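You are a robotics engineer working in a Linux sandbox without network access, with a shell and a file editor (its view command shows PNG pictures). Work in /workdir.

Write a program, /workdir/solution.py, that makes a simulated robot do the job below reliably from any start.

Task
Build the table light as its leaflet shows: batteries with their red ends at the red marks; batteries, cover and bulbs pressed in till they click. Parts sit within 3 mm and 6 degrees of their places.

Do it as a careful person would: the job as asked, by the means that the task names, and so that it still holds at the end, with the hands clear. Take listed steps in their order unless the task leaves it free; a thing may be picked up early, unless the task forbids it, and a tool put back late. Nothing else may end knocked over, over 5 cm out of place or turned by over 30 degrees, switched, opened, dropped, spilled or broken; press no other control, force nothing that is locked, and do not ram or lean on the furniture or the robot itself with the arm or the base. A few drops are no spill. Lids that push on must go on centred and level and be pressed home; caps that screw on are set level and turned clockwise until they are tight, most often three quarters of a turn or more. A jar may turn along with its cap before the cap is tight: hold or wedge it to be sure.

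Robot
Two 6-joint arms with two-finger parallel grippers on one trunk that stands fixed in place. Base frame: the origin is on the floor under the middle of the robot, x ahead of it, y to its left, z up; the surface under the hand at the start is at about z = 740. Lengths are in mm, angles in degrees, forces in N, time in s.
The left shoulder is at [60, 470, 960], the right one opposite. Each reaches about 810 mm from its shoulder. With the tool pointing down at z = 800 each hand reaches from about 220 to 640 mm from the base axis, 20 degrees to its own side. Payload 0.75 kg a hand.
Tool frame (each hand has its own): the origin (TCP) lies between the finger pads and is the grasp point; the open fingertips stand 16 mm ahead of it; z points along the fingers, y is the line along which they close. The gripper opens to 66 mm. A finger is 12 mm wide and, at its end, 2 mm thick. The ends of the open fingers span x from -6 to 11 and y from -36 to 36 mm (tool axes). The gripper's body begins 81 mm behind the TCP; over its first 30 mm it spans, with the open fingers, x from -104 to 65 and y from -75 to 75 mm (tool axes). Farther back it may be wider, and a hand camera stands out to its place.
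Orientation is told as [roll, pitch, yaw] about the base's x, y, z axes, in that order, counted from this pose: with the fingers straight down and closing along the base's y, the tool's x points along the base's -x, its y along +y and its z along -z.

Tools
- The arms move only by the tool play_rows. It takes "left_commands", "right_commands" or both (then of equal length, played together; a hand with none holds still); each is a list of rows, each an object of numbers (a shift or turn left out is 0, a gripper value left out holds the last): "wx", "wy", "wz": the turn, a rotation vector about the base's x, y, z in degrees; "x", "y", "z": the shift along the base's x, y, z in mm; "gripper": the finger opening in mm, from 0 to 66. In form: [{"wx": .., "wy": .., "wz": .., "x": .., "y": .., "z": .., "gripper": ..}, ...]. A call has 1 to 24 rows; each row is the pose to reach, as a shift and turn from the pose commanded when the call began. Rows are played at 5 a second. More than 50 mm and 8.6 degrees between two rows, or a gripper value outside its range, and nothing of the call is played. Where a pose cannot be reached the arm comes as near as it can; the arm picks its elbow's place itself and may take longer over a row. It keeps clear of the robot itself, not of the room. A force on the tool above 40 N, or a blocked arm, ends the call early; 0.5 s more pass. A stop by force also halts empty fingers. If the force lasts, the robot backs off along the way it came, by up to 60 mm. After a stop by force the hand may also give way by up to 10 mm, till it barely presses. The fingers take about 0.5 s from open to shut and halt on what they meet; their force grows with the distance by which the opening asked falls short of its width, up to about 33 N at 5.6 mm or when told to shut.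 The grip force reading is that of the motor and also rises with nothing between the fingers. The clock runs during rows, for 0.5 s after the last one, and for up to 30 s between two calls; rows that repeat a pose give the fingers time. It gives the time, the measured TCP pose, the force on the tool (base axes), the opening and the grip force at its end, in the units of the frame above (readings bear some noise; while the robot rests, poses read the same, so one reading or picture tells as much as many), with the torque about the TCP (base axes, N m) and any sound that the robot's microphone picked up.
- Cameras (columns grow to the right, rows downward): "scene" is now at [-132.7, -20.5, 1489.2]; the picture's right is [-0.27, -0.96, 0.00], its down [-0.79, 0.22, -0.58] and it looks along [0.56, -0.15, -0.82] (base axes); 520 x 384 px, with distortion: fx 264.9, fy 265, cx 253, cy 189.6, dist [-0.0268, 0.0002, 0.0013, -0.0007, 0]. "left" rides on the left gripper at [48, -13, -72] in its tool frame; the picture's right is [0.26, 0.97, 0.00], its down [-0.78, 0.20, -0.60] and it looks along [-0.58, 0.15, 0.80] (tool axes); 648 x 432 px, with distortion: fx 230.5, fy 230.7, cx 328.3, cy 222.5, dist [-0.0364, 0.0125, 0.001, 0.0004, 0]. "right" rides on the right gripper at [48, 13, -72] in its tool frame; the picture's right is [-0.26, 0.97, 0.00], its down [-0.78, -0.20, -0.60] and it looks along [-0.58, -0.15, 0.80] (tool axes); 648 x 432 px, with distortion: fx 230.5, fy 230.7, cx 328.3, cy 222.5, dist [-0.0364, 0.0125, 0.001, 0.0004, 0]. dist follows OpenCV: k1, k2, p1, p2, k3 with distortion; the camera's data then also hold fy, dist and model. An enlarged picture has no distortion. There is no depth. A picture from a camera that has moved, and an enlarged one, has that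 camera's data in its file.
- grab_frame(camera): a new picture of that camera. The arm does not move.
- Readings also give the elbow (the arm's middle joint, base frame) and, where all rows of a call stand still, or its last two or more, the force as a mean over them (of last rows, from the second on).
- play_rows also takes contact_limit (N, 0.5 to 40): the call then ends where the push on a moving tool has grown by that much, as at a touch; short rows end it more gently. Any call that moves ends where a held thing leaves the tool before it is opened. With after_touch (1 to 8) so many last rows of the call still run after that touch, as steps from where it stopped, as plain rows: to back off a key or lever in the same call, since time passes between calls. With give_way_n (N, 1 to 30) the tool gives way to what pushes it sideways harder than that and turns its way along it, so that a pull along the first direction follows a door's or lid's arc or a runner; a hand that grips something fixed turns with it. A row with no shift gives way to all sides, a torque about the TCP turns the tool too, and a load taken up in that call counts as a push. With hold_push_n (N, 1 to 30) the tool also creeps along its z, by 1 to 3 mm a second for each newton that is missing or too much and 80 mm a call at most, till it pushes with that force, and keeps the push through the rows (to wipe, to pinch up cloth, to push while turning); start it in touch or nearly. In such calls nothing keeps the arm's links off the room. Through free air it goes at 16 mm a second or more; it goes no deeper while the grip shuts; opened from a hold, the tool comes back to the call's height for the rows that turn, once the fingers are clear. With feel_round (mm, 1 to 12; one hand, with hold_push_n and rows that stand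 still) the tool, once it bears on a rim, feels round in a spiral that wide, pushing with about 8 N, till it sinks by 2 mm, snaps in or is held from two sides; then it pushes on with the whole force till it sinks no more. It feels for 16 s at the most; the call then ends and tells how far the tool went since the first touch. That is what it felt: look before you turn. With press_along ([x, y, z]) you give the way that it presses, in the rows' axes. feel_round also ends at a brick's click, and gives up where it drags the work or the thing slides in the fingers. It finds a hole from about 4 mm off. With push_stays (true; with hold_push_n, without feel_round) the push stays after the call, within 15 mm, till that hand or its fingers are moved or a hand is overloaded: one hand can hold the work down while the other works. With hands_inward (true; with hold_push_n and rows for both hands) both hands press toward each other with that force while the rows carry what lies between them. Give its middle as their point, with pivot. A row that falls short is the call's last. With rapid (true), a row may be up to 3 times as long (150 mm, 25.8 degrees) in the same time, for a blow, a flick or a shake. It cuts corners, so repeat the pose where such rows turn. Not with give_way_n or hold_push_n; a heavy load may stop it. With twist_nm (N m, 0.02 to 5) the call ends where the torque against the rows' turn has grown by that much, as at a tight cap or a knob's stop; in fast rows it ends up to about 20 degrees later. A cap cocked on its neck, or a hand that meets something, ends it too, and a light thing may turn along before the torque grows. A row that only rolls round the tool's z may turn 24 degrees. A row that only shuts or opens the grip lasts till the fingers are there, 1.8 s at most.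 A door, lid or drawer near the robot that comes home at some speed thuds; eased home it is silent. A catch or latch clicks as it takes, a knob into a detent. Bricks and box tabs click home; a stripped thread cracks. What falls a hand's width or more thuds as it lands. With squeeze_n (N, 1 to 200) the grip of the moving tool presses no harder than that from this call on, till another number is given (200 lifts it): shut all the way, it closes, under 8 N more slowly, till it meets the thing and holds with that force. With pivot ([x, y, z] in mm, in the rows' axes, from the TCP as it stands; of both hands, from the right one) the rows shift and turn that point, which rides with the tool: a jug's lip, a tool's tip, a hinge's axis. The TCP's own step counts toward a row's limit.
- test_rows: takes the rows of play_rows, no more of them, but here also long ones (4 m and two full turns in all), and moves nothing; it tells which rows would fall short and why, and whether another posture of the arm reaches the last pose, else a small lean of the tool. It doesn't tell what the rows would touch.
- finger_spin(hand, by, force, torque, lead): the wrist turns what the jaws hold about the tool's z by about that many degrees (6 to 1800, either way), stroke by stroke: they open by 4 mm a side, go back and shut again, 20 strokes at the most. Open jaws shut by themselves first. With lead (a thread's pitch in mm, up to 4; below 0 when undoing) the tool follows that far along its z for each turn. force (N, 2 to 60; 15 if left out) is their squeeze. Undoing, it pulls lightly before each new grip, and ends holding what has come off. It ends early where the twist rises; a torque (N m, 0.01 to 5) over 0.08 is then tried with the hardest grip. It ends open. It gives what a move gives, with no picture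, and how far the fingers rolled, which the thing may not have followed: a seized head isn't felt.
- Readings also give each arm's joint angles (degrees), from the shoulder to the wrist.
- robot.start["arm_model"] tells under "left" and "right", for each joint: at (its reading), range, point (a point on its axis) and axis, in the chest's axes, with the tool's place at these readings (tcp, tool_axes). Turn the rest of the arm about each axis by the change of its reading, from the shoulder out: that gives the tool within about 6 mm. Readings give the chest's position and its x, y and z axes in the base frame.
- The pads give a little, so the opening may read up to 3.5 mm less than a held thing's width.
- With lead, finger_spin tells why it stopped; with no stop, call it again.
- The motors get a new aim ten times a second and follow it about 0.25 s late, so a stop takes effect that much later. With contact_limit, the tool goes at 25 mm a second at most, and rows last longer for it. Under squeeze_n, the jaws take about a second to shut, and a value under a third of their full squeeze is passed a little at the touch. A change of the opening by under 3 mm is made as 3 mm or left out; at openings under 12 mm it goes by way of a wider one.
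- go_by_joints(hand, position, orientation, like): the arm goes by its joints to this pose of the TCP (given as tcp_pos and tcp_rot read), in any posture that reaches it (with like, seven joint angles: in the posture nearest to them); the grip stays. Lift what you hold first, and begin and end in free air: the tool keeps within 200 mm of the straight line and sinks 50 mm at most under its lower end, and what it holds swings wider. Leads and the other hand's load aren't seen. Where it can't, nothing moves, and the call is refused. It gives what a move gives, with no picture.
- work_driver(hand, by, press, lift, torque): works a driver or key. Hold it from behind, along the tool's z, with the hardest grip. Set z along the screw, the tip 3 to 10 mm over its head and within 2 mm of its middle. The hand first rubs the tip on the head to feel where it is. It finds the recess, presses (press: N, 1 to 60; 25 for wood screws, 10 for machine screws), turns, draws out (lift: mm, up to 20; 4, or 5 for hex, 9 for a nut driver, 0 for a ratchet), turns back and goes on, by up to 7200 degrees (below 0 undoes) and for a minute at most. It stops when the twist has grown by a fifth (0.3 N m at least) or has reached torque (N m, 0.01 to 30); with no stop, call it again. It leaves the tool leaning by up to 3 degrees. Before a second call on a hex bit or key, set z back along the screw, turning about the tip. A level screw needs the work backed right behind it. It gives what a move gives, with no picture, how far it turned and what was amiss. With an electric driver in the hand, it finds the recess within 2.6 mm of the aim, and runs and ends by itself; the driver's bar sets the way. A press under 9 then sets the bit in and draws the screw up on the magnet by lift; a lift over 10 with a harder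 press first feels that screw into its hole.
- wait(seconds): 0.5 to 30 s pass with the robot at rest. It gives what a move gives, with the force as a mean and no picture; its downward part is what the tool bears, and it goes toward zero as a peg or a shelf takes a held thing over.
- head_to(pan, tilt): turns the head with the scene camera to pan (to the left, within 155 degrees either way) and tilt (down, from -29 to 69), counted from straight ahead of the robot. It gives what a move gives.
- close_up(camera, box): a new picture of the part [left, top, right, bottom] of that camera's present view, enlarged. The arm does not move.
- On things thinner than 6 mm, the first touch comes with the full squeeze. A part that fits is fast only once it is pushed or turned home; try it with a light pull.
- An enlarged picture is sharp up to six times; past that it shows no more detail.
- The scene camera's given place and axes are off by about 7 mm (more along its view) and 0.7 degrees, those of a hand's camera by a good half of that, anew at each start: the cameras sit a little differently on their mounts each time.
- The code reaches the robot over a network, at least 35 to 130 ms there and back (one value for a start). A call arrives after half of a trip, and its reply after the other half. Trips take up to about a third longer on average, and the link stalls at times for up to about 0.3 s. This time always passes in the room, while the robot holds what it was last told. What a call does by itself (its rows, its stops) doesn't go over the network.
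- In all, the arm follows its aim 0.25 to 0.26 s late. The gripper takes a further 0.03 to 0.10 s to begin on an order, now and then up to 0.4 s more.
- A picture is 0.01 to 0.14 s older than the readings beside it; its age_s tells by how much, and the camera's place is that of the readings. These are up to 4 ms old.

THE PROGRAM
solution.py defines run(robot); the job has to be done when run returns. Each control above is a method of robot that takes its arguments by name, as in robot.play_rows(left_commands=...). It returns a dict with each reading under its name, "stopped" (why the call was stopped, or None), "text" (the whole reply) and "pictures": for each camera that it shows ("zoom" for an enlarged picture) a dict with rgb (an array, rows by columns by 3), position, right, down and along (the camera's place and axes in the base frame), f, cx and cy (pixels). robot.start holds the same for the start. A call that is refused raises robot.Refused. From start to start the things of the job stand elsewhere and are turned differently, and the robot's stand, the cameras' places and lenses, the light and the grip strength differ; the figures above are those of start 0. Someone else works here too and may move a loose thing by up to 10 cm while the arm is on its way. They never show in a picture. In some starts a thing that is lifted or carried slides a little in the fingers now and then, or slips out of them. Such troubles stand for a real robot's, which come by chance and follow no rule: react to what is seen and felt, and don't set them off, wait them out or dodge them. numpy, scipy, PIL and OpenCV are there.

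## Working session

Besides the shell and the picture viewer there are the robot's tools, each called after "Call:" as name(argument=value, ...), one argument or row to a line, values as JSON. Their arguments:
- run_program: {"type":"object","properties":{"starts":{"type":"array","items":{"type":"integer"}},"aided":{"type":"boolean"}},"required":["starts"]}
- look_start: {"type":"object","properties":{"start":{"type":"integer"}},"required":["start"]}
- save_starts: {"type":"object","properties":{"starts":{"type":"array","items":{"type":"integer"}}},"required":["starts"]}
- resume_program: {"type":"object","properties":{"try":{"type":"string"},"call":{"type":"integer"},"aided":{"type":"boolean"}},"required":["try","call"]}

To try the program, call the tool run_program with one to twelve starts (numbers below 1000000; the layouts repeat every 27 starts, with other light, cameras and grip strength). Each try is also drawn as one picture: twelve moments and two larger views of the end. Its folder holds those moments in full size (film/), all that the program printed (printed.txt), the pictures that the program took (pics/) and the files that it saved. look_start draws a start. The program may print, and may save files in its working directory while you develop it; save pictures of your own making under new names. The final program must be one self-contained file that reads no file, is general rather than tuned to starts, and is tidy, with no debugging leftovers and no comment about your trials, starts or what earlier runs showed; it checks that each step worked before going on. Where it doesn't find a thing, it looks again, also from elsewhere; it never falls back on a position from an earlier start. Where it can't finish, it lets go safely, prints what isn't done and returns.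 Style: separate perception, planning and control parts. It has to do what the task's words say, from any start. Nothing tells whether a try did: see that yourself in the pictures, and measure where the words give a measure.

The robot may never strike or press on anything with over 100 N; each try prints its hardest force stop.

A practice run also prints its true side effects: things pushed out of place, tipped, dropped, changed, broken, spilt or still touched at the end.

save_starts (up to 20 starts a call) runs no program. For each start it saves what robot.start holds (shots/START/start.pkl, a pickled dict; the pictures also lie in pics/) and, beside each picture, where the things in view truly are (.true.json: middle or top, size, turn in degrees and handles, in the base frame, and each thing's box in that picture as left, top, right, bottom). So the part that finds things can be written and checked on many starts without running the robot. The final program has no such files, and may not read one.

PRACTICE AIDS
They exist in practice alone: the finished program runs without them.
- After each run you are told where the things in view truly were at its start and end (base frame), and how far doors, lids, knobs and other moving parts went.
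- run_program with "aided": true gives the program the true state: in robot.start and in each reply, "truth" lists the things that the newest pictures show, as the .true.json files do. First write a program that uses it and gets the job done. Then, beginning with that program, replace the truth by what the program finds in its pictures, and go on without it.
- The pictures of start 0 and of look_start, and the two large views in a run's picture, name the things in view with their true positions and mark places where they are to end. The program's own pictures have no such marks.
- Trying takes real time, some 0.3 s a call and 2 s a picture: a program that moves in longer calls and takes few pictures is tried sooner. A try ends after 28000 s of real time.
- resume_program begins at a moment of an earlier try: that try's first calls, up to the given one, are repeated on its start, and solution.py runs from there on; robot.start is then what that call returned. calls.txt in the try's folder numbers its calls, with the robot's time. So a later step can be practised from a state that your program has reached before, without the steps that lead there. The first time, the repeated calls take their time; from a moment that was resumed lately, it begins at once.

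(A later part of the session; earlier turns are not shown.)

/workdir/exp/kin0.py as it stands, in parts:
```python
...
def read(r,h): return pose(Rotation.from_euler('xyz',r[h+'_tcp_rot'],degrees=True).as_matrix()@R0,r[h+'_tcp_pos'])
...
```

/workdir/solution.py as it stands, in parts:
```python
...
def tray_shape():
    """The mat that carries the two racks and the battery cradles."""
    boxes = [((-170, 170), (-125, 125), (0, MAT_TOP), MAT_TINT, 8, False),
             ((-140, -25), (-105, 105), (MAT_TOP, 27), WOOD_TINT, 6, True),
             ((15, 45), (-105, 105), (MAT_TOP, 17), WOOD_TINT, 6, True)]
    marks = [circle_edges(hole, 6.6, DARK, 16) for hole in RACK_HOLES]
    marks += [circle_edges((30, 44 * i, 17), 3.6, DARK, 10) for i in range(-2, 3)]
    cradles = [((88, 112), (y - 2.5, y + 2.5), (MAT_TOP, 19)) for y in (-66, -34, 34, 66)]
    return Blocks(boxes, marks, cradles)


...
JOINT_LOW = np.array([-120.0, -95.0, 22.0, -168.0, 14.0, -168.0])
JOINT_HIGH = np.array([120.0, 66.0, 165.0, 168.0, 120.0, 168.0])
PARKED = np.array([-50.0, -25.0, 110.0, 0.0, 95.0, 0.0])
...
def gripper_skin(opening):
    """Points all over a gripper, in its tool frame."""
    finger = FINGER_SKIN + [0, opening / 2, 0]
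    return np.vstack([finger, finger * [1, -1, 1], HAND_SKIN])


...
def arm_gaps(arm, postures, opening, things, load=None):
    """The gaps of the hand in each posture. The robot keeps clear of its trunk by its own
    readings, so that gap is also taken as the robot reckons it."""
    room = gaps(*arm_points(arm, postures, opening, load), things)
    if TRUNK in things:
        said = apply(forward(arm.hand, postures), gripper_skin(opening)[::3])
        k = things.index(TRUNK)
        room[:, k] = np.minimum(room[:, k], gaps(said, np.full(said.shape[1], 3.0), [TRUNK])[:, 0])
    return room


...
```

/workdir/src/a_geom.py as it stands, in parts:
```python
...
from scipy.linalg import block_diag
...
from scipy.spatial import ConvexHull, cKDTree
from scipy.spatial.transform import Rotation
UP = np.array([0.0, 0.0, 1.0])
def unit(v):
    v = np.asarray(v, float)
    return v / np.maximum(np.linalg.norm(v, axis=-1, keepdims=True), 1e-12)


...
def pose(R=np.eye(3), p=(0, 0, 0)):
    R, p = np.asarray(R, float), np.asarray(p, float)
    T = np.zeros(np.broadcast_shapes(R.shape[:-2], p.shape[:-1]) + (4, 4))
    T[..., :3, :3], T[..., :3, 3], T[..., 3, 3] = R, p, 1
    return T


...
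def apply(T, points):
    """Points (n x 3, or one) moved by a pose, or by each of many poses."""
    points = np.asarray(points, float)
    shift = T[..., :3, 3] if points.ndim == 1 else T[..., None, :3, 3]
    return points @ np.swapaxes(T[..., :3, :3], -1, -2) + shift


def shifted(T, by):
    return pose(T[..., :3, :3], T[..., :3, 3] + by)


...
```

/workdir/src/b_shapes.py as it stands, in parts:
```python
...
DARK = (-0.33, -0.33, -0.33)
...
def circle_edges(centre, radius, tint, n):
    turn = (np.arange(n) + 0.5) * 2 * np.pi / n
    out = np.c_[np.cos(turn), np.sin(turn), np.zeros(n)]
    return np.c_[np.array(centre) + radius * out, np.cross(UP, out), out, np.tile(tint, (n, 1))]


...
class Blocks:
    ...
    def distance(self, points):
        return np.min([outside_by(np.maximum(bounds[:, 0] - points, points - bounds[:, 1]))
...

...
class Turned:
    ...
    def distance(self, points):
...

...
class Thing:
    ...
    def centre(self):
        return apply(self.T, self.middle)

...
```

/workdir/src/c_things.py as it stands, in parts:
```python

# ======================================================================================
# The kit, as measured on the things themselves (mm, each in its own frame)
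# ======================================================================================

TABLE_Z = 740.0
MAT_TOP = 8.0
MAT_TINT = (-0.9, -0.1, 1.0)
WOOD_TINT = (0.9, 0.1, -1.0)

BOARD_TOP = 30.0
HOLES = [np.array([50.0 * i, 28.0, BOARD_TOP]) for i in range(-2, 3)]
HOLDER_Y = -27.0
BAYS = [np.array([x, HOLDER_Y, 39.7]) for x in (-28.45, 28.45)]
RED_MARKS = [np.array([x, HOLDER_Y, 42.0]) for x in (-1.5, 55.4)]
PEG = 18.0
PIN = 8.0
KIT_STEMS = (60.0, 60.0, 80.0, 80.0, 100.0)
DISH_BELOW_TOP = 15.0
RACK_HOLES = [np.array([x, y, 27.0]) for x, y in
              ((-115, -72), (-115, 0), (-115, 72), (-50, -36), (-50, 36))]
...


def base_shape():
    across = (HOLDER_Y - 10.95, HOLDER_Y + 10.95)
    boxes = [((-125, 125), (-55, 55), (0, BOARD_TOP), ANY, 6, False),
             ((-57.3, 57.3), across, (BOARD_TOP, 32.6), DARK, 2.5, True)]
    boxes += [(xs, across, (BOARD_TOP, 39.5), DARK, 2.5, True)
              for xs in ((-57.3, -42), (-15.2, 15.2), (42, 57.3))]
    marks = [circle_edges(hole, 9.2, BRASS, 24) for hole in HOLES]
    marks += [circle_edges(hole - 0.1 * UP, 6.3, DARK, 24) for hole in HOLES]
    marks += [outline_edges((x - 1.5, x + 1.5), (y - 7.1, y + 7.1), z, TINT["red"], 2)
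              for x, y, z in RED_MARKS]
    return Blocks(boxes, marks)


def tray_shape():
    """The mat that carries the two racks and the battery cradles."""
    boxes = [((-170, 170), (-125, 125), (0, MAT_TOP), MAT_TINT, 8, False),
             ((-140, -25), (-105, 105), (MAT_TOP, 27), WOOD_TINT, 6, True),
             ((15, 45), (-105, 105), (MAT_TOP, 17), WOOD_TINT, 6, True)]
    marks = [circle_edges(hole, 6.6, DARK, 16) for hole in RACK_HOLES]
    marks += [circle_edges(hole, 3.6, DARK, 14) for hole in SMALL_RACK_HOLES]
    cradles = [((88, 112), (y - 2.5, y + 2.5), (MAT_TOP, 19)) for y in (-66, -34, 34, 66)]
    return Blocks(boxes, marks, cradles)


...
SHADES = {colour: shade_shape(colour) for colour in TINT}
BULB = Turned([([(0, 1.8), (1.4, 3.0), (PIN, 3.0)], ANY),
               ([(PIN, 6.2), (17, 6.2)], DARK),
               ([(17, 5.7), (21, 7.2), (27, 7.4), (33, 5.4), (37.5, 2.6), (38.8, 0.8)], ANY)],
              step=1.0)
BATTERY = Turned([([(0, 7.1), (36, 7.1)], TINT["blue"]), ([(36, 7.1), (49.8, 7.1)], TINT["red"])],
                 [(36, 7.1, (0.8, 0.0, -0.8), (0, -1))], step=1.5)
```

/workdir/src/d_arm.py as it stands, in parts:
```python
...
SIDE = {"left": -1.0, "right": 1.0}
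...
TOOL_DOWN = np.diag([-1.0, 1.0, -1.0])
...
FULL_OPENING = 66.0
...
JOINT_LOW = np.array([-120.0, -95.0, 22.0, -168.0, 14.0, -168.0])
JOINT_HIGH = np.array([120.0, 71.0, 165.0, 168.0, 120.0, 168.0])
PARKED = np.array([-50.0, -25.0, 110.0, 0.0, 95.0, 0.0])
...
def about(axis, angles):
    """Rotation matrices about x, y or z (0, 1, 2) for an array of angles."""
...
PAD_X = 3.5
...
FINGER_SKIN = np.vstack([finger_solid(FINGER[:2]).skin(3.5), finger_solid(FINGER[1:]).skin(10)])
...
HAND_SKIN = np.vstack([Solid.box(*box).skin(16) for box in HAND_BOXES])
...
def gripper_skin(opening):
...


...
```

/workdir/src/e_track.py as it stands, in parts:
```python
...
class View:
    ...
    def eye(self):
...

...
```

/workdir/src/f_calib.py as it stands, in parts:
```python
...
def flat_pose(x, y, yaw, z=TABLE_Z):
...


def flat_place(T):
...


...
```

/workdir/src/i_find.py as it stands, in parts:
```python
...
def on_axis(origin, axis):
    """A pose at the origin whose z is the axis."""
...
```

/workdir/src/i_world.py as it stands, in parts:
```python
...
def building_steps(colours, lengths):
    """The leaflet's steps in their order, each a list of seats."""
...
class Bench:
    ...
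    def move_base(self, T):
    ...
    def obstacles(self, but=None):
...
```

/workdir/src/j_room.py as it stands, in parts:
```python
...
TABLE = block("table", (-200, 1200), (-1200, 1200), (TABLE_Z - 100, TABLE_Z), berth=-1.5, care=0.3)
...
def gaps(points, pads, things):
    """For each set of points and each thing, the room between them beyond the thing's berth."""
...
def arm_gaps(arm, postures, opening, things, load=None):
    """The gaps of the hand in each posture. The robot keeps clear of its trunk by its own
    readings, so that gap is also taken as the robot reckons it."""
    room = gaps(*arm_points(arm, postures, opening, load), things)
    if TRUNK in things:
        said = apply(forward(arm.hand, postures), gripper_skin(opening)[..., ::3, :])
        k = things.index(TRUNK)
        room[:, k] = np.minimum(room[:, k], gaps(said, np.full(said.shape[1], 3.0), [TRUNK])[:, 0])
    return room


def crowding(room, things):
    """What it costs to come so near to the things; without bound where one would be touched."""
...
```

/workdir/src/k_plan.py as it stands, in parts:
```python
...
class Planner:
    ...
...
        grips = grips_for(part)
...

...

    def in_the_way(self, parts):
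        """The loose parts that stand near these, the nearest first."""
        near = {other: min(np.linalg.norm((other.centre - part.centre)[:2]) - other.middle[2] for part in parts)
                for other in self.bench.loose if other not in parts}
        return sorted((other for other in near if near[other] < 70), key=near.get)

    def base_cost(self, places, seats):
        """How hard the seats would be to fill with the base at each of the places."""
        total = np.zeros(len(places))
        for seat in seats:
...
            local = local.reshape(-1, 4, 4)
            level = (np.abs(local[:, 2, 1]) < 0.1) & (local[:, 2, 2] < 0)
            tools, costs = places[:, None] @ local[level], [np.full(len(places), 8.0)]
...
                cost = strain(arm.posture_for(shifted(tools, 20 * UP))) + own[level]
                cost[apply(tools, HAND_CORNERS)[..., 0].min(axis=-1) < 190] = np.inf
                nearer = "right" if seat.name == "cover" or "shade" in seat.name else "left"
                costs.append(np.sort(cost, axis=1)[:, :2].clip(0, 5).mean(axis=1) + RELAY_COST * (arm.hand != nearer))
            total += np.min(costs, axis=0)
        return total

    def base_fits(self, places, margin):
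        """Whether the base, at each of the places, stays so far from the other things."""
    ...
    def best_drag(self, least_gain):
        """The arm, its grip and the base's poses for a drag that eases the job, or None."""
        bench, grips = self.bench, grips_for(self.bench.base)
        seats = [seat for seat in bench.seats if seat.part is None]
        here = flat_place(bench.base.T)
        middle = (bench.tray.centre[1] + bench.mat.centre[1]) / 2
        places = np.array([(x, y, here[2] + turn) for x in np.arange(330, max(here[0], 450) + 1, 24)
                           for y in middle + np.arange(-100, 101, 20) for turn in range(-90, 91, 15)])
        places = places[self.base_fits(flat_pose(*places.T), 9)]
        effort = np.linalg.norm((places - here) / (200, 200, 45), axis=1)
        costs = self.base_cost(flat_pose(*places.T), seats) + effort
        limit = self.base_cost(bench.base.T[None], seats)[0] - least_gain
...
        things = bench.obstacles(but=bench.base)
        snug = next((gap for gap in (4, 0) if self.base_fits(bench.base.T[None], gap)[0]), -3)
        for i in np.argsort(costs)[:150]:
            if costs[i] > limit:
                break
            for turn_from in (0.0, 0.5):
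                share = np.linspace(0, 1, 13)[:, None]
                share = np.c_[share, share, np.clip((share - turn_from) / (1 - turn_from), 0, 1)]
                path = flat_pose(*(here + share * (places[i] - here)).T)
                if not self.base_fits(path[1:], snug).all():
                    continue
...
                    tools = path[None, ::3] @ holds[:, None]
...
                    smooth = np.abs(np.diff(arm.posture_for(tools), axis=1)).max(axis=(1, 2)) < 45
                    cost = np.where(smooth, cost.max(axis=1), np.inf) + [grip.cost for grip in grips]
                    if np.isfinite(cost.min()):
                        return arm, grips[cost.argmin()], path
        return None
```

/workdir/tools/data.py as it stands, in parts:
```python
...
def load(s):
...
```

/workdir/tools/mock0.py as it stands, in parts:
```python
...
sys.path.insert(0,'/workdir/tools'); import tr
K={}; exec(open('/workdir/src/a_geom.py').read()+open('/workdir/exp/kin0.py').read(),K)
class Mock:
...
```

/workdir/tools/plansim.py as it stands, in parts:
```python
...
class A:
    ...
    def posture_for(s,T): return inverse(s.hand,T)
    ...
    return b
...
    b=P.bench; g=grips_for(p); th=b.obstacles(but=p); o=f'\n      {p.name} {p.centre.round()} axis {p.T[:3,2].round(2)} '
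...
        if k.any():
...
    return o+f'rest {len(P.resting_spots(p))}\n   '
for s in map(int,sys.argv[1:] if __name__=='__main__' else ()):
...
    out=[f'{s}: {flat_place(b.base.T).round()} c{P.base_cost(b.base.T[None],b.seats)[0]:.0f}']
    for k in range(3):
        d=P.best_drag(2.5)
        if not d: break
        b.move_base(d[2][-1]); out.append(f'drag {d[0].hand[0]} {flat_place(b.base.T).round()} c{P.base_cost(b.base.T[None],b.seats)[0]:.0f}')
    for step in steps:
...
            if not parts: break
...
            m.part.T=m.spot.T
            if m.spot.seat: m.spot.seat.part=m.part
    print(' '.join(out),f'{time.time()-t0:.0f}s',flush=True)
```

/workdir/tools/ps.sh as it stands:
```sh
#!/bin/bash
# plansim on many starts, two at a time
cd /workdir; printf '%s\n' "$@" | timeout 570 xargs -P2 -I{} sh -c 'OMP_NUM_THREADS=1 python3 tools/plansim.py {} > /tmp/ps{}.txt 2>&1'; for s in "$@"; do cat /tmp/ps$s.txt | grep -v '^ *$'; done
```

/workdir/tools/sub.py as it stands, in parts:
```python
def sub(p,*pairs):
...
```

View /workdir/v/a.png

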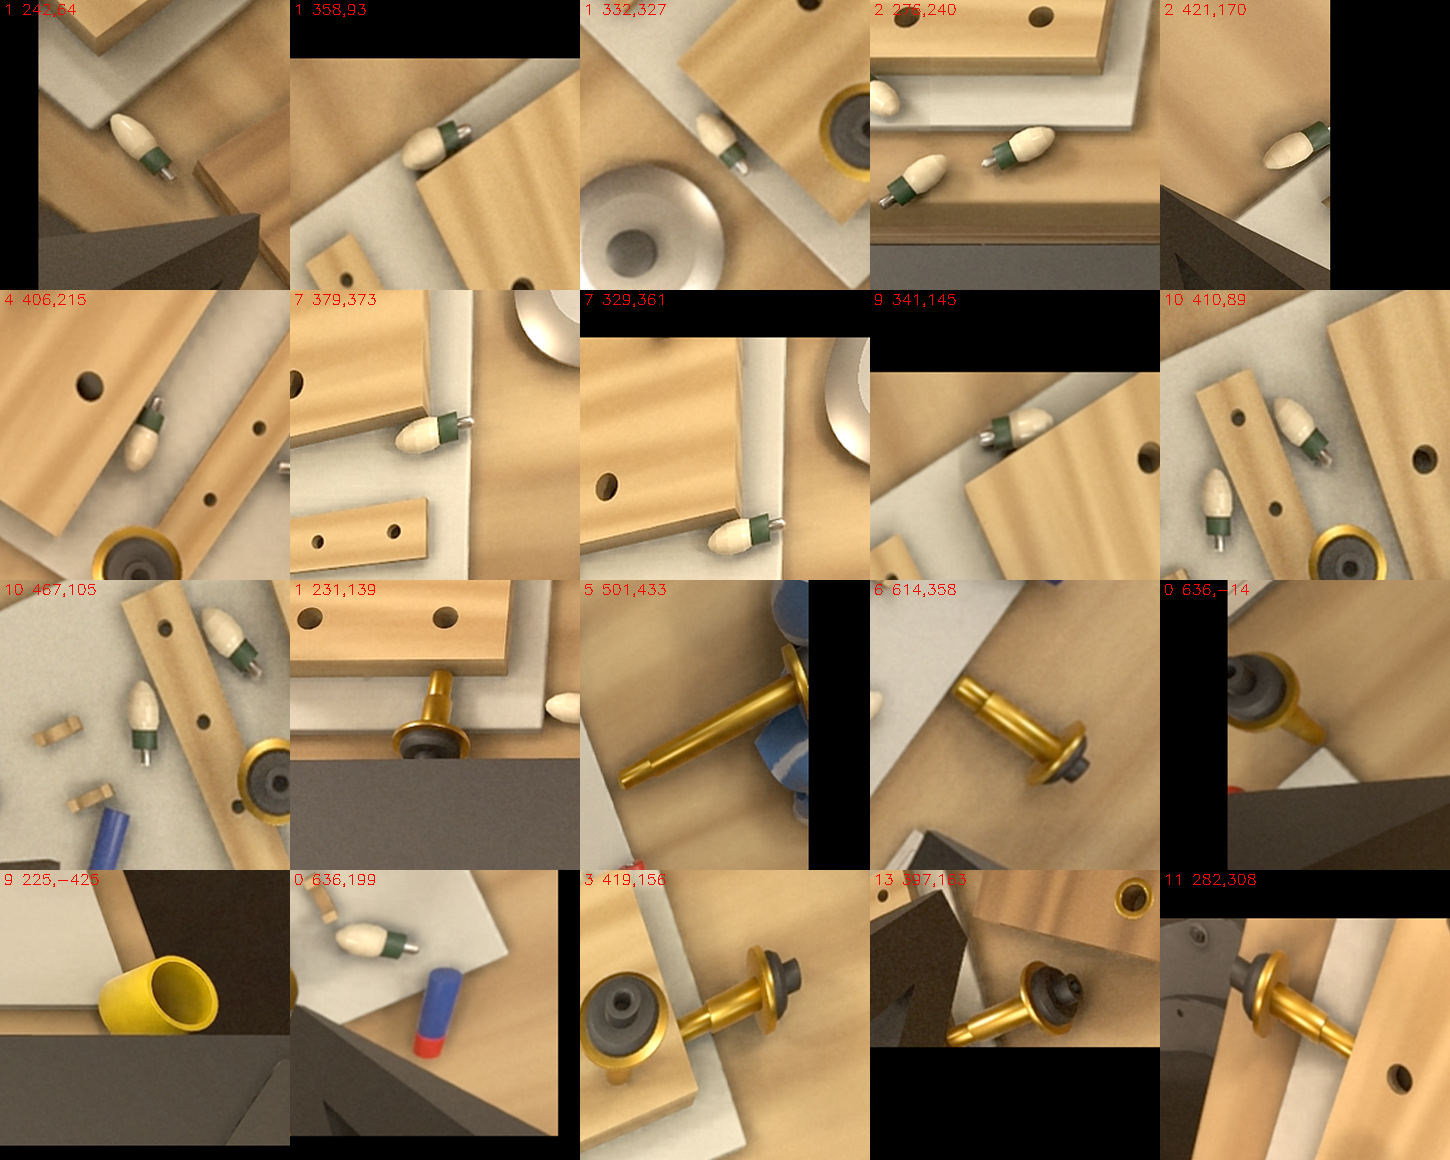

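```bash
cd /workdir && python3 - <<'E'
exec(open('tools/sub.py').read())
old=open('src/k_plan.py').read()
tail=old[old.index('    def in_the_way'):]
open('src/k_plan.py','w').write('''

# ======================================================================================
# Planning, part 2: how to hold a part, and with which arm to move it
# ======================================================================================

HOVER = 45.0
RELEASE_GAP = 3.0
PICK_GAPS = {6.0: 0.0, 3.0: 0.4, 1.5: 1.4}  # room beside each pad, and what it costs
RELAY_COST = 2.5
FULL_SQUEEZE = 200.0


class Grip:
    """A way to hold a part: the tool's pose T in its frame, and the width between the pads."""

    def __init__(self, T, width, squeeze, cost):
        self.T, self.width, self.squeeze, self.cost = T, width, squeeze, cost


def grips_across(width, spot, depth, squeeze, costs):
    """Grips along the part's y, one for each tilt; at a tilt above 0 the camera is low. The pads
    meet the spot depth mm ahead of the TCP, a thin part that lies with their lower corner."""
    grips = []
    for tilt, cost in costs.items():
        R = about(1, -tilt) @ TOOL_DOWN
        corner = 2.6 * np.sign(tilt) * np.cos(np.radians(tilt)) * (abs(tilt) > 35 and width < 20)
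        grips.append(Grip(pose(R, spot - R @ (PAD_X - corner, 0, depth)), width, squeeze, cost))
    return grips


def grips_endwise(length, depth, squeeze, cost):
    turns = [np.array([[0, 0, 1], [side, 0, 0], [0, side, 0]]) for side in (-1, 1)]
    return [Grip(pose(R, length / 2 * UP - R @ (PAD_X, 0, depth)), length, squeeze, cost) for R in turns]


def either_way(costs, extra=0.0):
    return {side * tilt: cost + extra * (side < 0) for tilt, cost in costs.items() for side in (1, -1)}


def grips_for(thing):
    if thing.name == "stem":
        dish = thing.shape.length - 16.5
        return (grips_across(39.0, dish * UP, 8.0, FULL_SQUEEZE, {
                    5: 0.4, 15: 0.1, 25: 0, 35: 0.1, 43: 0.3, 50: 0.4, 57: 0.5, 65: 0.8, 75: 1.1, 90: 1.2,
                    -15: 1.0, -55: 1.2, -65: 1.2, -75: 1.3, -90: 1.3})
                + grips_across(14.8, (PEG + dish) / 2 * UP, 10.0, FULL_SQUEEZE,
                               either_way({75: 1.3, 90: 1.2, 105: 1.2, 120: 1.3, 135: 1.5})))
    if thing.name == "bulb":
        return (grips_across(14.6, 24 * UP, 11.2, FULL_SQUEEZE, {
                    10: 0, 30: 0, 45: 0.2, 55: 0, 62: 0.05, 70: 0.2, 80: 0.5, 90: 0.9, -45: 0.7, -60: 0.6,
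                    -70: 0.7, -80: 0.9, -90: 0.9, **either_way({105: 1, 120: 1, 135: 1.2})})
                + grips_endwise(BULB.length, 12.5, 12, 1.0))
    if thing.name == "battery":
        return (grips_across(14.2, 25 * UP, 11.2, FULL_SQUEEZE,
                             either_way({90 + lean: (lean / 45) ** 2 for lean in range(-50, 51, 10)}))
                + grips_endwise(BATTERY.length, 12.0, 20, 0.5))
    if thing.name == "cover":
        return grips_across(29.0, 13 * UP, 9.0, FULL_SQUEEZE, {tilt: (tilt / 45) ** 2 for tilt in range(-45, 46, 9)})
    if thing.name == "base":
        return grips_across(21.9, np.array([0, HOLDER_Y, 37]), 13.0, FULL_SQUEEZE,
                            {tilt: (tilt / 60) ** 2 for tilt in range(-50, 51, 10)})
    return grips_across(37.5, 28 * UP, 9.0, 12, {
        0: 0.1, 10: 0, 20: 0, 30: 0.15, 40: 0.4, 50: 0.7, 65: 1.2, 80: 1.6, -12: 0.4, -25: 0.7, -40: 1.0})


def spins(shape, step):
    """The turns about its z that leave a part looking the same."""
    return pose(about(2, np.arange(0, 360, step if isinstance(shape, Turned) else 180)))


def levelled(shape, T):
    """The pose of a part that looks as it does at T, with its y level if it is round."""
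    if not isinstance(shape, Turned):
        return T
    return on_axis(T[:3, 3], T[:3, 2]) @ pose(about(2, np.degrees(np.arctan2(T[1, 2], T[0, 2]))))


def lying(shape):
    """The pose in which a round part lies on the plane z = 0, its middle over the origin."""
    z, r = np.array([spot for profile, _ in shape.pieces for spot in profile], float).T
    rise = np.radians(np.arange(0, 25, 0.25))[:, None]
    heights = (r * np.cos(rise) - (z - shape.length / 2) * np.sin(rise)).max(axis=1)
    axis = np.array([np.cos(rise[heights.argmin(), 0]), 0, np.sin(rise[heights.argmin(), 0])])
    return on_axis(heights.min() * UP - shape.length / 2 * axis, axis)


def strain(q):
    """What it costs to work in a posture: near its limits an arm is hard to set finely."""
    room = np.minimum(q - JOINT_LOW, JOINT_HIGH - q)
    cost = np.exp(-np.maximum(room, 0) / 7).sum(axis=-1) + 0.25 * (q[..., 3] / 90) ** 2
    return np.where(room.min(axis=-1) > 2, cost, np.inf)


def way_in(T):
    """The way up from tool poses that keeps a part midway between the fingers."""
    across = T[..., :3, 1]
    return unit(UP - across * across[..., 2:])


def pose_costs(arm, tools, openings, things=None, hover=HOVER, leeway=0.0):
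    """What it costs to come down to each tool pose from hover mm above. The room counts only
    where things are given, and is taken as larger by the leeway."""
    costs = np.full(tools.shape[:-2], np.inf)
    level = (np.abs(tools[..., 2, 1]) < 0.55) & (tools[..., 2, 2] < 0.05)
    tools, openings = tools[level], np.broadcast_to(openings, level.shape)[level]
    low, high = (arm.posture_for(shifted(tools, height * way_in(tools))) for height in (0, hover))
    cost = 2 * tools[:, 2, 1] ** 2 + (strain(low) + strain(high)) / 2
    cost[np.abs(high - low).max(axis=1) > 14 + hover / 4] = np.inf
    for share in (0, 0.25, 0.55, 1) if things else ():
        left = np.flatnonzero(np.isfinite(cost))
        if len(left):
            room = arm_gaps(arm, low[left] + share * (high - low)[left], openings[left], things)
            cost[left] += crowding(room + leeway, things) / (1 + 6 * share)
    costs[level] = cost
    return costs


class Reach:
    """For each grip of a part at the pose T: an arm's best tool pose there, the opening, and the
    cost. Gaps tell what each room beside the pads costs."""

    def __init__(self, arm, shape, T, grips, gaps, things, hover=HOVER, leeway=0.0):
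        tools = levelled(shape, T) @ spins(shape, 10) @ np.array([grip.T for grip in grips])[:, None]
        self.costs, self.openings = np.full(len(grips), np.inf), np.zeros(len(grips))
        self.tools = tools[:, 0].copy()
        for gap, extra in gaps.items():
            openings = np.minimum(np.array([grip.width for grip in grips]) + 2 * gap, FULL_OPENING)
            asked = np.flatnonzero(self.costs > extra + 0.4)
            costs = pose_costs(arm, tools[asked], openings[asked, None], things, hover, leeway) + extra
            for i, cost in zip(asked, costs):
                if cost.min() < self.costs[i]:
                    self.costs[i], self.tools[i], self.openings[i] = cost.min(), tools[i, cost.argmin()], openings[i]


class Spot:
    """Where to put a part: a pose, the thing whose sight guides it there, if any, and the heights
    as for a seat."""

    def __init__(self, T, guide=None, entry=0.0, clear=0.0, seat=None):
        self.T, self.guide, self.entry, self.clear, self.seat = T, guide, entry, clear, seat
        self.hover = clear + 28.0


class Move:
    """A part's way to a spot: the arm, its grip, and the tool's pose and opening at the pick."""

    def __init__(self, cost, arm, part, grip, tool, opening, spot):
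        self.cost, self.arm, self.part, self.spot = cost, arm, part, spot
        self.grip, self.tool, self.opening = grip, tool, opening


class Planner:
    """Chooses arms, grips and spots."""

    def __init__(self, arms, bench):
        self.arms, self.bench = list(arms), bench

    def spot_of(self, seat):
        guide = seat.on.part if seat.on else self.bench.base
        return Spot(self.bench.base.T @ seat.T, guide, seat.entry, seat.clear, seat)

    def picks(self, arm, part, leeway=0.0):
        return Reach(arm, part.shape, part.T, grips_for(part), PICK_GAPS, self.bench.obstacles(but=part),
                     leeway=leeway)

    def puts(self, arm, part, spot, grips=None, leeway=0.0):
        return Reach(arm, part.shape, spot.T, grips or grips_for(part), {RELEASE_GAP: 0.0},
                     self.bench.obstacles(but=part), spot.hover, leeway)

    def _move(self, part, picks, onward, spot):
        """The cheapest move, from each arm's picks and what each grip in each arm costs further on."""
        grips = grips_for(part)
        costs = np.array([pick.costs for pick in picks]) + onward + [grip.cost for grip in grips]
        a, g = np.unravel_index(costs.argmin(), costs.shape)
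        return Move(costs[a, g], self.arms[a], part, grips[g], picks[a].tools[g], picks[a].openings[g], spot)

    def next_move(self, seats, leeway=0.0):
        """The next move toward filling the seats, low ones first; None if there is none. The
        parts are shared out so that all seats together cost least."""
        parts = [part for part in self.bench.loose if any(part.shape is seat.shape for seat in seats)]
        picks = {part: [self.picks(arm, part, leeway) for arm in self.arms] for part in parts}
        moves, ends = {}, {}
        for seat in seats:
            spot = self.spot_of(seat)
            for part in (part for part in parts if part.shape is seat.shape):
                if seat not in ends:
                    ends[seat] = np.array([self.puts(arm, part, spot, leeway=leeway).costs for arm in self.arms])
                moves[part, seat] = self._move(part, picks[part], ends[seat], spot)
        costs = np.array([[min(moves[part, seat].cost, 9) if (part, seat) in moves else 99 for seat in seats]
                          for part in parts]).reshape(len(parts), len(seats))
        pairs = [(parts[i], seats[k]) for i, k in zip(*linear_sum_assignment(costs)) if costs[i, k] < 99]
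        pairs.sort(key=lambda pair: min(moves[pair].cost, 9) + apply(pair[1].T, pair[0].corners)[:, 2].max() / 6)
        for part, seat in pairs:
            options = [moves[part, seat]]
            if options[0].cost > 1.5 * RELAY_COST:
                options.append(self.relay(part, picks[part], ends[seat]))
            best = min(options, key=lambda move: move.cost)
            if np.isfinite(best.cost):
                return best
        return None

    def resting_spots(self, part):
        """Free places where the part can wait: holes of the racks, and level ground."""
        bench, spots = self.bench, []
        others = [thing for thing in bench.obstacles(but=part) if thing not in (TABLE, bench.mat, bench.tray)]
        holes, depth = {"stem": (RACK_HOLES, PEG), "bulb": (SMALL_RACK_HOLES, PIN)}.get(part.name, ([], 0))
        for hole in holes:
            hole = apply(bench.tray.T, hole)
            if all(other.distance(hole + [[0, 0, 5], [0, 0, 45]]).min() > 22 for other in others):
                spots.append(Spot(pose(p=hole - depth * UP), bench.tray, depth, depth))
        upright = part.name == "cover" or "shade" in part.name
        front = bench.tray.centre[0] - 165
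        places = np.array([(x, y, yaw) for x in np.arange(front + 25, front + 330, 30)
                           for y in np.arange(bench.mat.centre[1] - 90, bench.tray.centre[1] + 160, 30)
                           for yaw in range(0, 1 if "shade" in part.name else 180 if upright else 360, 45)])
        at_rest = np.eye(4) if upright else lying(part.shape)
        corners = apply(at_rest, part.corners)
        lo, hi = corners.min(axis=0) - 12, corners.max(axis=0) + 12
        ground = np.array([(x, y, 0.0) for x in np.linspace(lo[0], hi[0], 8) for y in np.linspace(lo[1], hi[1], 4)])
        points = apply(flat_pose(*places.T), ground)
        floor = bench.floor(points)
        points[..., 2] = floor + 8
        free = (np.ptp(floor, axis=1) == 0) & (floor[:, 0] <= TABLE_Z + MAT_TOP) & (points[..., 0].min(axis=1) > front)
        free &= gaps(points, np.zeros(len(ground)), others).min(axis=1) > 8
        return spots + [Spot(T) for T in flat_pose(*places[free].T, floor[free, 0]) @ at_rest]

    def relay(self, part, picks, ends):
        """The first move of the cheapest way over one or two resting spots, given what each grip in
        each arm costs at the end. A spot's room is reckoned only once the way leads over it."""
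        grips, rests = grips_for(part), self.resting_spots(part)
        own = np.array([grip.cost for grip in grips])
        first = np.array([pick.costs for pick in picks]) + own
        if not (rests and np.isfinite(first).any() and np.isfinite(ends).any()):
            return self._move(part, picks, np.inf, None)
        holds = spins(part.shape, 30) @ np.array([grip.T for grip in grips])[:, None]
        there = np.array([[pose_costs(arm, rest.T @ holds, 0.0).min(axis=1) for arm in self.arms] for rest in rests])
        there, known = there + 0.5, np.zeros(len(rests), bool)
        for attempt in range(60):
            doubt = np.where(known, 0.0, attempt / 30)
            last = (there + own + ends).min(axis=(1, 2)) + RELAY_COST + doubt
            hops = there + last[:, None, None]
            onward = (there + own + np.minimum(ends, hops.min(axis=0))).reshape(len(rests), -1)
            totals = (there + first).min(axis=(1, 2)) + onward.min(axis=1) + doubt
            i = totals.argmin()
            a, g = np.unravel_index(onward[i].argmin(), ends.shape)
            way = [i] if ends[a, g] <= hops[:, a, g].min() else [i, hops[:, a, g].argmin()]
            if not np.isfinite(totals[i]) or known[way].all():
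                return self._move(part, picks, there[i] + onward[i].min() + RELAY_COST, rests[i])
            for k in (k for k in way if not known[k]):
                there[k], known[k] = [self.puts(arm, part, rests[k]).costs for arm in self.arms], True
        return self._move(part, picks, np.inf, None)

    def clearing_move(self, part):
        """A move that takes the part well away from where it is, or None."""
        picks = [self.picks(arm, part) for arm in self.arms]
        rests = [rest for rest in self.resting_spots(part) if np.linalg.norm(rest.T[:2, 3] - part.centre[:2]) > 110]
        rests.sort(key=lambda rest: (rest.guide is None, np.linalg.norm(rest.T[:2, 3] - part.centre[:2])))
        moves = [self._move(part, picks, [self.puts(arm, part, rest).costs for arm in self.arms], rest)
                 for rest in rests[:5] + rests[5:200:13]]
        return min((move for move in moves if np.isfinite(move.cost)), key=lambda move: move.cost, default=None)

'''+tail)
sub('src/k_plan.py',('''            grips = grips_for(seat)
            usual = grips.costs < (1.0 if seat.name != "stem" else 0.4)
            usual &= (grips.poses[:, 2, 2] > -0.6) | (seat.name != "bulb")
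            local = (spun(seat.shape, seat.T, 30)[None] @ grips.poses[usual, None])
            own = np.repeat(grips.costs[usual], local.shape[1])
''','''            grips = [grip for grip in grips_for(seat) if grip.cost < (0.4 if seat.name == "stem" else 0.9)
                     and grip.width < 45 and (seat.name != "bulb" or grip.T[2, 2] > -0.6)]
            local = levelled(seat.shape, seat.T) @ spins(seat.shape, 30) @ np.array([grip.T for grip in grips])[:, None]
            own = np.repeat([grip.cost for grip in grips], local.shape[1])
'''),('for hand, arm in self.arms.items():','for arm in self.arms:'),('(hand != nearer)','(arm.hand != nearer)'),
('''        holds = np.vstack([grips.poses, grips.poses @ pose(about(2, 180.0), (2 * PAD_X, 0, 0))])
''','''        flipped = pose(about(2, 180.0), (2 * PAD_X, 0, 0))
        grips += [Grip(grip.T @ flipped, grip.width, grip.squeeze, grip.cost) for grip in grips]
        holds = np.array([grip.T for grip in grips])
'''),('for arm in self.arms.values():','for arm in self.arms:'),
('cost = pose_costs(arm, tools.reshape(-1, 4, 4), grips.width + 10, things).reshape(len(holds), -1)','cost = pose_costs(arm, tools, grips[0].width + 10, things)'),
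('np.tile(grips.costs, 2)','[grip.cost for grip in grips]'),('holds[cost.argmin()]','grips[cost.argmin()]'),("the tool's pose and the base's poses","its grip and the base's poses"))
sub('src/a_geom.py',('from scipy.spatial import ConvexHull','from scipy.optimize import linear_sum_assignment\nfrom scipy.spatial import ConvexHull'))
sub('src/c_things.py',('''(-50, -36), (-50, 36))]
''','''(-50, -36), (-50, 36))]
SMALL_RACK_HOLES = [np.array([30.0, 44.0 * i, 17.0]) for i in range(-2, 3)]
'''),('circle_edges((30, 44 * i, 17), 3.6, DARK, 10) for i in range(-2, 3)','circle_edges(hole, 3.6, DARK, 14) for hole in SMALL_RACK_HOLES'))
sub('src/d_arm.py',('120.0, 66.0, 165.0','120.0, 71.0, 165.0'),('''    """Points all over a gripper, in its tool frame."""
    finger = FINGER_SKIN + [0, opening / 2, 0]
    return np.vstack([finger, finger * [1, -1, 1], HAND_SKIN])
''','''    """Points all over a gripper, in its tool frame, at one opening or at each of many."""
    finger = FINGER_SKIN + np.multiply.outer(opening, [[0, 0.5, 0]])
    hand = np.broadcast_to(HAND_SKIN, np.shape(opening) + HAND_SKIN.shape)
    return np.concatenate([finger, finger * [1, -1, 1], hand], axis=-2)
'''))
sub('src/j_room.py',('gripper_skin(opening)[::3]','gripper_skin(opening)[..., ::3, :]'))
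s=open('tools/plansim.py').read(); a=s.index('def why')
open('tools/plansim.py','w').write(s[:a]+'''def why(P,p,free):
    b=P.bench; g=grips_for(p); th=b.obstacles(but=p); o=f'\\n      {p.name} {p.centre.round()} axis {p.T[:3,2].round(2)} '
    for a in P.arms:
        tools=levelled(p.shape,p.T)@spins(p.shape,10)@np.array([x.T for x in g])[:,None]; k=np.isfinite(pose_costs(a,tools,0.))
        pt=np.isfinite(np.min([P.puts(a,p,P.spot_of(x)).costs for x in free if x.shape is p.shape],axis=0))
        if k.any():
            w=np.array([x.width+3 for x in g])[np.nonzero(k)[0]]
            room=np.min([arm_gaps(a,a.posture_for(shifted(tools[k],h*way_in(tools[k]))),w,th) for h in(0,11,25,45)],axis=0); i=room.min(axis=1).argmax()
            o+=f"{a.hand}: ik{k.sum()} {th[room[i].argmin()].name} {room[i].min():.1f} pick {np.flatnonzero(np.isfinite(P.picks(a,p).costs))}"
        o+=f" {a.hand[0]}put {pt.sum()}; "
    return o+f'rest {len(P.resting_spots(p))}\\n   '
for s in map(int,sys.argv[1:] if __name__=='__main__' else ()):
    b=bench(s); steps=building_steps(list(SHADES),[60.,80.,100.,80.,60.]); b.seats=sum(steps,[]); P=Planner([A(h) for h in SIDE],b); t0=time.time()
    out=[f'{s}: {flat_place(b.base.T).round()} c{P.base_cost(b.base.T[None],b.seats)[0]:.0f}']
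    for k in range(3):
        d=P.best_drag(2.5)
        if not d: break
        b.move_base(d[2][-1]); out.append(f'drag {d[0].hand[0]} {flat_place(b.base.T).round()} c{P.base_cost(b.base.T[None],b.seats)[0]:.0f}')
    for step in steps:
        for n in range(16):
            free=[x for x in step if not x.part and not(x.on and not x.on.part)]; parts=[p for p in b.loose if any(x.shape is p.shape for x in free)]
            if not parts: break
            m=P.next_move(free); tag=''
            if not m and n<len(step)+5: m=next((x for x in map(P.clearing_move,P.in_the_way(parts)) if x),None); tag='CLEAR'
            if not m: out.append('!!'+''.join(why(P,p,free) for p in parts)); break
            if not m.spot.seat and not tag: tag='>'
            if tag or m.cost>3 or os.environ.get('ALL'): out.append(f'{tag}{m.part.name[:3]}{m.arm.hand[0].upper()}{m.cost:.1f}'+'e'*(abs(m.grip.T[2,1])>.9)+'h'*(not m.spot.seat and m.spot.guide is not None))
            m.part.T=m.spot.T
            if m.spot.seat: m.spot.seat.part=m.part
    print(' '.join(out),f'{time.time()-t0:.0f}s',flush=True)
''')
import pickle; print([j['range'] for j in pickle.load(open('shots/0/start.pkl','rb'))['arm_model']['left']['joints']] if 1 else '')
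E
tools/ps.sh 0 1 2 3 4 5 6 7 9 10 11 13
```

```text
Traceback (most recent call last):
  File "/workdir/tools/plansim.py", line 41, in <module>
    if tag or m.cost>3 or os.environ.get('ALL'): out.append(f'{tag}{m.part.name[:3]}{m.arm.hand[0].upper()}{m.cost:.1f}'+'e'*(abs(m.grip.T[2,1])>.9)+'h'*(not m.spot.seat and m.spot.guide is not None))
                                                                                                                         ~~~^^~~~~~~~~~~~~~~~~~~~~~~
TypeError: can't multiply sequence by non-int of type 'numpy.bool'
Traceback (most recent call last):
  File "/workdir/tools/plansim.py", line 41, in <module>
    if tag or m.cost>3 or os.environ.get('ALL'): out.append(f'{tag}{m.part.name[:3]}{m.arm.hand[0].upper()}{m.cost:.1f}'+'e'*(abs(m.grip.T[2,1])>.9)+'h'*(not m.spot.seat and m.spot.guide is not None))
                                                                                                                         ~~~^^~~~~~~~~~~~~~~~~~~~~~~
TypeError: can't multiply sequence by non-int of type 'numpy.bool'
Traceback (most recent call last):
  File "/workdir/tools/plansim.py", line 41, in <module>
    if tag or m.cost>3 or os.environ.get('ALL'): out.append(f'{tag}{m.part.name[:3]}{m.arm.hand[0].upper()}{m.cost:.1f}'+'e'*(abs(m.grip.T[2,1])>.9)+'h'*(not m.spot.seat and m.spot.guide is not None))
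                                                                                                                         ~~~^^~~~~~~~~~~~~~~~~~~~~~~
TypeError: can't multiply sequence by non-int of type 'numpy.bool'
Traceback (most recent call last):
  File "/workdir/tools/plansim.py", line 41, in <module>
    if tag or m.cost>3 or os.environ.get('ALL'): out.append(f'{tag}{m.part.name[:3]}{m.arm.hand[0].upper()}{m.cost:.1f}'+'e'*(abs(m.grip.T[2,1])>.9)+'h'*(not m.spot.seat and m.spot.guide is not None))
                                                                                                                         ~~~^^~~~~~~~~~~~~~~~~~~~~~~
TypeError: can't multiply sequence by non-int of type 'numpy.bool'
Traceback (most recent call last):
  File "/workdir/tools/plansim.py", line 41, in <module>
    if tag or m.cost>3 or os.environ.get('ALL'): out.append(f'{tag}{m.part.name[:3]}{m.arm.hand[0].upper()}{m.cost:.1f}'+'e'*(abs(m.grip.T[2,1])>.9)+'h'*(not m.spot.seat and m.spot.guide is not None))
                                                                                                                         ~~~^^~~~~~~~~~~~~~~~~~~~~~~
TypeError: can't multiply sequence by non-int of type 'numpy.bool'
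Traceback (most recent call last):
  File "/workdir/tools/plansim.py", line 41, in <module>
    if tag or m.cost>3 or os.environ.get('ALL'): out.append(f'{tag}{m.part.name[:3]}{m.arm.hand[0].upper()}{m.cost:.1f}'+'e'*(abs(m.grip.T[2,1])>.9)+'h'*(not m.spot.seat and m.spot.guide is not None))
                                                                                                                         ~~~^^~~~~~~~~~~~~~~~~~~~~~~
TypeError: can't multiply sequence by non-int of type 'numpy.bool'
Traceback (most recent call last):
  File "/workdir/tools/plansim.py", line 41, in <module>
    if tag or m.cost>3 or os.environ.get('ALL'): out.append(f'{tag}{m.part.name[:3]}{m.arm.hand[0].upper()}{m.cost:.1f}'+'e'*(abs(m.grip.T[2,1])>.9)+'h'*(not m.spot.seat and m.spot.guide is not None))
                                                                                                                         ~~~^^~~~~~~~~~~~~~~~~~~~~~~
TypeError: can't multiply sequence by non-int of type 'numpy.bool'
Traceback (most recent call last):
  File "/workdir/tools/plansim.py", line 41, in <module>
    if tag or m.cost>3 or os.environ.get('ALL'): out.append(f'{tag}{m.part.name[:3]}{m.arm.hand[0].upper()}{m.cost:.1f}'+'e'*(abs(m.grip.T[2,1])>.9)+'h'*(not m.spot.seat and m.spot.guide is not None))
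                                                                                                                         ~~~^^~~~~~~~~~~~~~~~~~~~~~~
TypeError: can't multiply sequence by non-int of type 'numpy.bool'
9: [ 369.  -22. -141.] c2 !!
      bulb [341. 145. 755.] axis [-0.95  0.3   0.1 ] left: ik133 tray -1.9 pick [] lput 6; right: ik18 tray -1.9 pick [] rput 10; rest 517
    32s
Traceback (most recent call last):
  File "/workdir/tools/plansim.py", line 41, in <module>
    if tag or m.cost>3 or os.environ.get('ALL'): out.append(f'{tag}{m.part.name[:3]}{m.arm.hand[0].upper()}{m.cost:.1f}'+'e'*(abs(m.grip.T[2,1])>.9)+'h'*(not m.spot.seat and m.spot.guide is not None))
                                                                                                                         ~~~^^~~~~~~~~~~~~~~~~~~~~~~
TypeError: can't multiply sequence by non-int of type 'numpy.bool'
Traceback (most recent call last):
  File "/workdir/tools/plansim.py", line 41, in <module>
    if tag or m.cost>3 or os.environ.get('ALL'): out.append(f'{tag}{m.part.name[:3]}{m.arm.hand[0].upper()}{m.cost:.1f}'+'e'*(abs(m.grip.T[2,1])>.9)+'h'*(not m.spot.seat and m.spot.guide is not None))
                                                                                                                         ~~~^^~~~~~~~~~~~~~~~~~~~~~~
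TypeError: can't multiply sequence by non-int of type 'numpy.bool'
Traceback (most recent call last):
  File "/workdir/tools/plansim.py", line 41, in <module>
    if tag or m.cost>3 or os.environ.get('ALL'): out.append(f'{tag}{m.part.name[:3]}{m.arm.hand[0].upper()}{m.cost:.1f}'+'e'*(abs(m.grip.T[2,1])>.9)+'h'*(not m.spot.seat and m.spot.guide is not None))
                                                                                                                         ~~~^^~~~~~~~~~~~~~~~~~~~~~~
TypeError: can't multiply sequence by non-int of type 'numpy.bool'Traceback (most recent call last):
  File "<stdin>", line 330, in <module>
KeyError: 'joints'
```

```bash
cd /workdir && sed -i "s/'e'\*(abs(m.grip.T\[2,1\])>.9)/'e'*int(abs(m.grip.T[2,1])>.9)/" tools/plansim.py && python3 -c "
import pickle; m=pickle.load(open('shots/0/start.pkl','rb'))['arm_model']['left']; print({k:(v.get('range') if isinstance(v,dict) else [j.get('range') if isinstance(j,dict) else 0 for j in v]) for k,v in m.items()})"; tools/ps.sh 0 1 2 3 4 5 6 7 10 11 13 2>&1 | cut -c1-260 | tail -40
```

```text
{'at': [0, 0, 0, 0, 0, 0, 0], 'range': [0, 0, 0, 0, 0, 0, 0], 'point': [0, 0, 0, 0, 0, 0, 0], 'axis': [0, 0, 0, 0, 0, 0, 0], 'slides': [0, 0, 0, 0, 0, 0, 0], 'tcp': [0, 0, 0], 'tool_axes': [0, 0, 0]}
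0: [ 514. -184.  163.] c28 drag r [ 402. -109.  178.] c11 CLEARsteR1.2 CLEARsteL0.2h >batL11.8 >batL7.1e !!
      battery [609.  44. 755.] axis [ 0.93 -0.38 -0.02] left: ik19 tray 2.5 pick [16 18 20] lput 1;  rput 15; rest 400
    >bulR5.3 >bulR5.8e >bulL6.8e 47s
1: [365. -33. 170.] c2 >steR6.6 bulL3.7 >bulR6.2e bulL4.0 35s
2: [ 498.   14. -148.] c7 drag l [ 402.    7. -178.] c2 CLEARsteL0.1h bulL3.3 31s
3: [ 558.   14. -178.] c19 drag l [ 474.   16. -163.] c4 !!
      bulb [510. 223. 756.] axis [-0.48 -0.87  0.14] left: ik100 tray -2.0 pick [] lput 9;  rput 5; rest 438
    >redR6.4 redL3.1 23s
4: [551. -28.  94.] c24 >batL5.6 >batL5.6 CLEARbluR0.1 !!
      cover [ 346. -214.  759.] axis [-0.01  0.03  1.  ]  lput 0; right: ik22 mat 7.7 pick [1 2 3 4 5 6 7 8 9] rput 0; rest 110
    !!
      bulb [406. 215. 755.] axis [ 0.11 -0.99  0.08] left: ik130 tray -0.2 pick [] lput 0;  rput 11; rest 564
    bluR3.4 36s
5: [458. -25. -23.] c4 >bulL5.6e 24s
6: [ 356.   32. -162.] c2 >steL5.3h bulL3.8 bulL3.7 32s
7: [392. -17.  54.] c3 steL3.0 >bulL5.7e !!
      bulb [329. 361. 749.] axis [-0.87  0.49  0.06] left: ik123 tray -8.1 pick [] lput 6;  rput 10; rest 557
    34s
10: [ 438. -118.   -1.] c10 drag r [354. -62.  -1.] c3 >bulL6.0e >bulL7.5 38s
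11: [499.  22.  33.] c12 drag r [402.  11.   3.] c2 >steL6.8 30s
13: [518.  43. 144.] c9 drag l [ 450.  -33. -171.] c4 CLEARsteL0.1h 31s
```

```bash
cd /workdir && cat > /tmp/d.py <<'E'
__name__='x'
exec(open('/workdir/tools/plansim.py').read())
import pickle
print(pickle.load(open('shots/0/start.pkl','rb'))['arm_model']['left']['range'])
b=bench(4); steps=building_steps(list(SHADES),[60.,80.,100.,80.,60.]); b.seats=sum(steps,[]); P=Planner([A(h) for h in SIDE],b)
print([ (t.name,flat_place(t.T).round()) for t in (b.base,b.tray,b.mat,b.leaflet)], [P.base_fits(b.base.T[None],g) for g in (9,4,0,-3)])
print([(p.name,p.centre[:2].round().tolist()) for p in b.parts if abs(p.centre[1]+28)<200])
g=grips_for(b.base); fl=pose(about(2,180.),(7,0,0)); H=np.array([x.T for x in g]+[x.T@fl for x in g])
for a in P.arms: print(a.hand,pose_costs(a,b.base.T@H,32.),pose_costs(a,b.base.T@H,32.,b.obstacles(but=b.base)))
E
python3 /tmp/d.py
```

```text
[[-175.0, 175.0], [-104.0, 70.0], [0.0, 0.0], [2.0, 178.0], [-175.0, 175.0], [-105.0, 126.0], [-175.0, 175.0]]
[('base', array([551., -28.,  94.])), ('tray', array([424., 252.,  -4.])), ('mat', array([ 416., -296.,    0.])), ('leaflet', array([654.,  21.,  -5.]))] [array([ True]), array([ True]), array([ True]), array([ True])]
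[('cover', [346.0, -214.0]), ('stem', [228.0, 138.0]), ('stem', [427.0, 162.0]), ('bulb', [525.0, 150.0]), ('bulb', [568.0, 157.0])]
left [inf inf inf inf inf inf inf inf inf inf inf inf inf inf inf inf inf inf inf inf inf inf] [inf inf inf inf inf inf inf inf inf inf inf inf inf inf inf inf inf inf inf inf inf inf]
right [inf inf inf inf inf inf inf inf inf inf inf inf inf inf inf inf inf inf inf inf inf inf] [inf inf inf inf inf inf inf inf inf inf inf inf inf inf inf inf inf inf inf inf inf inf]
```

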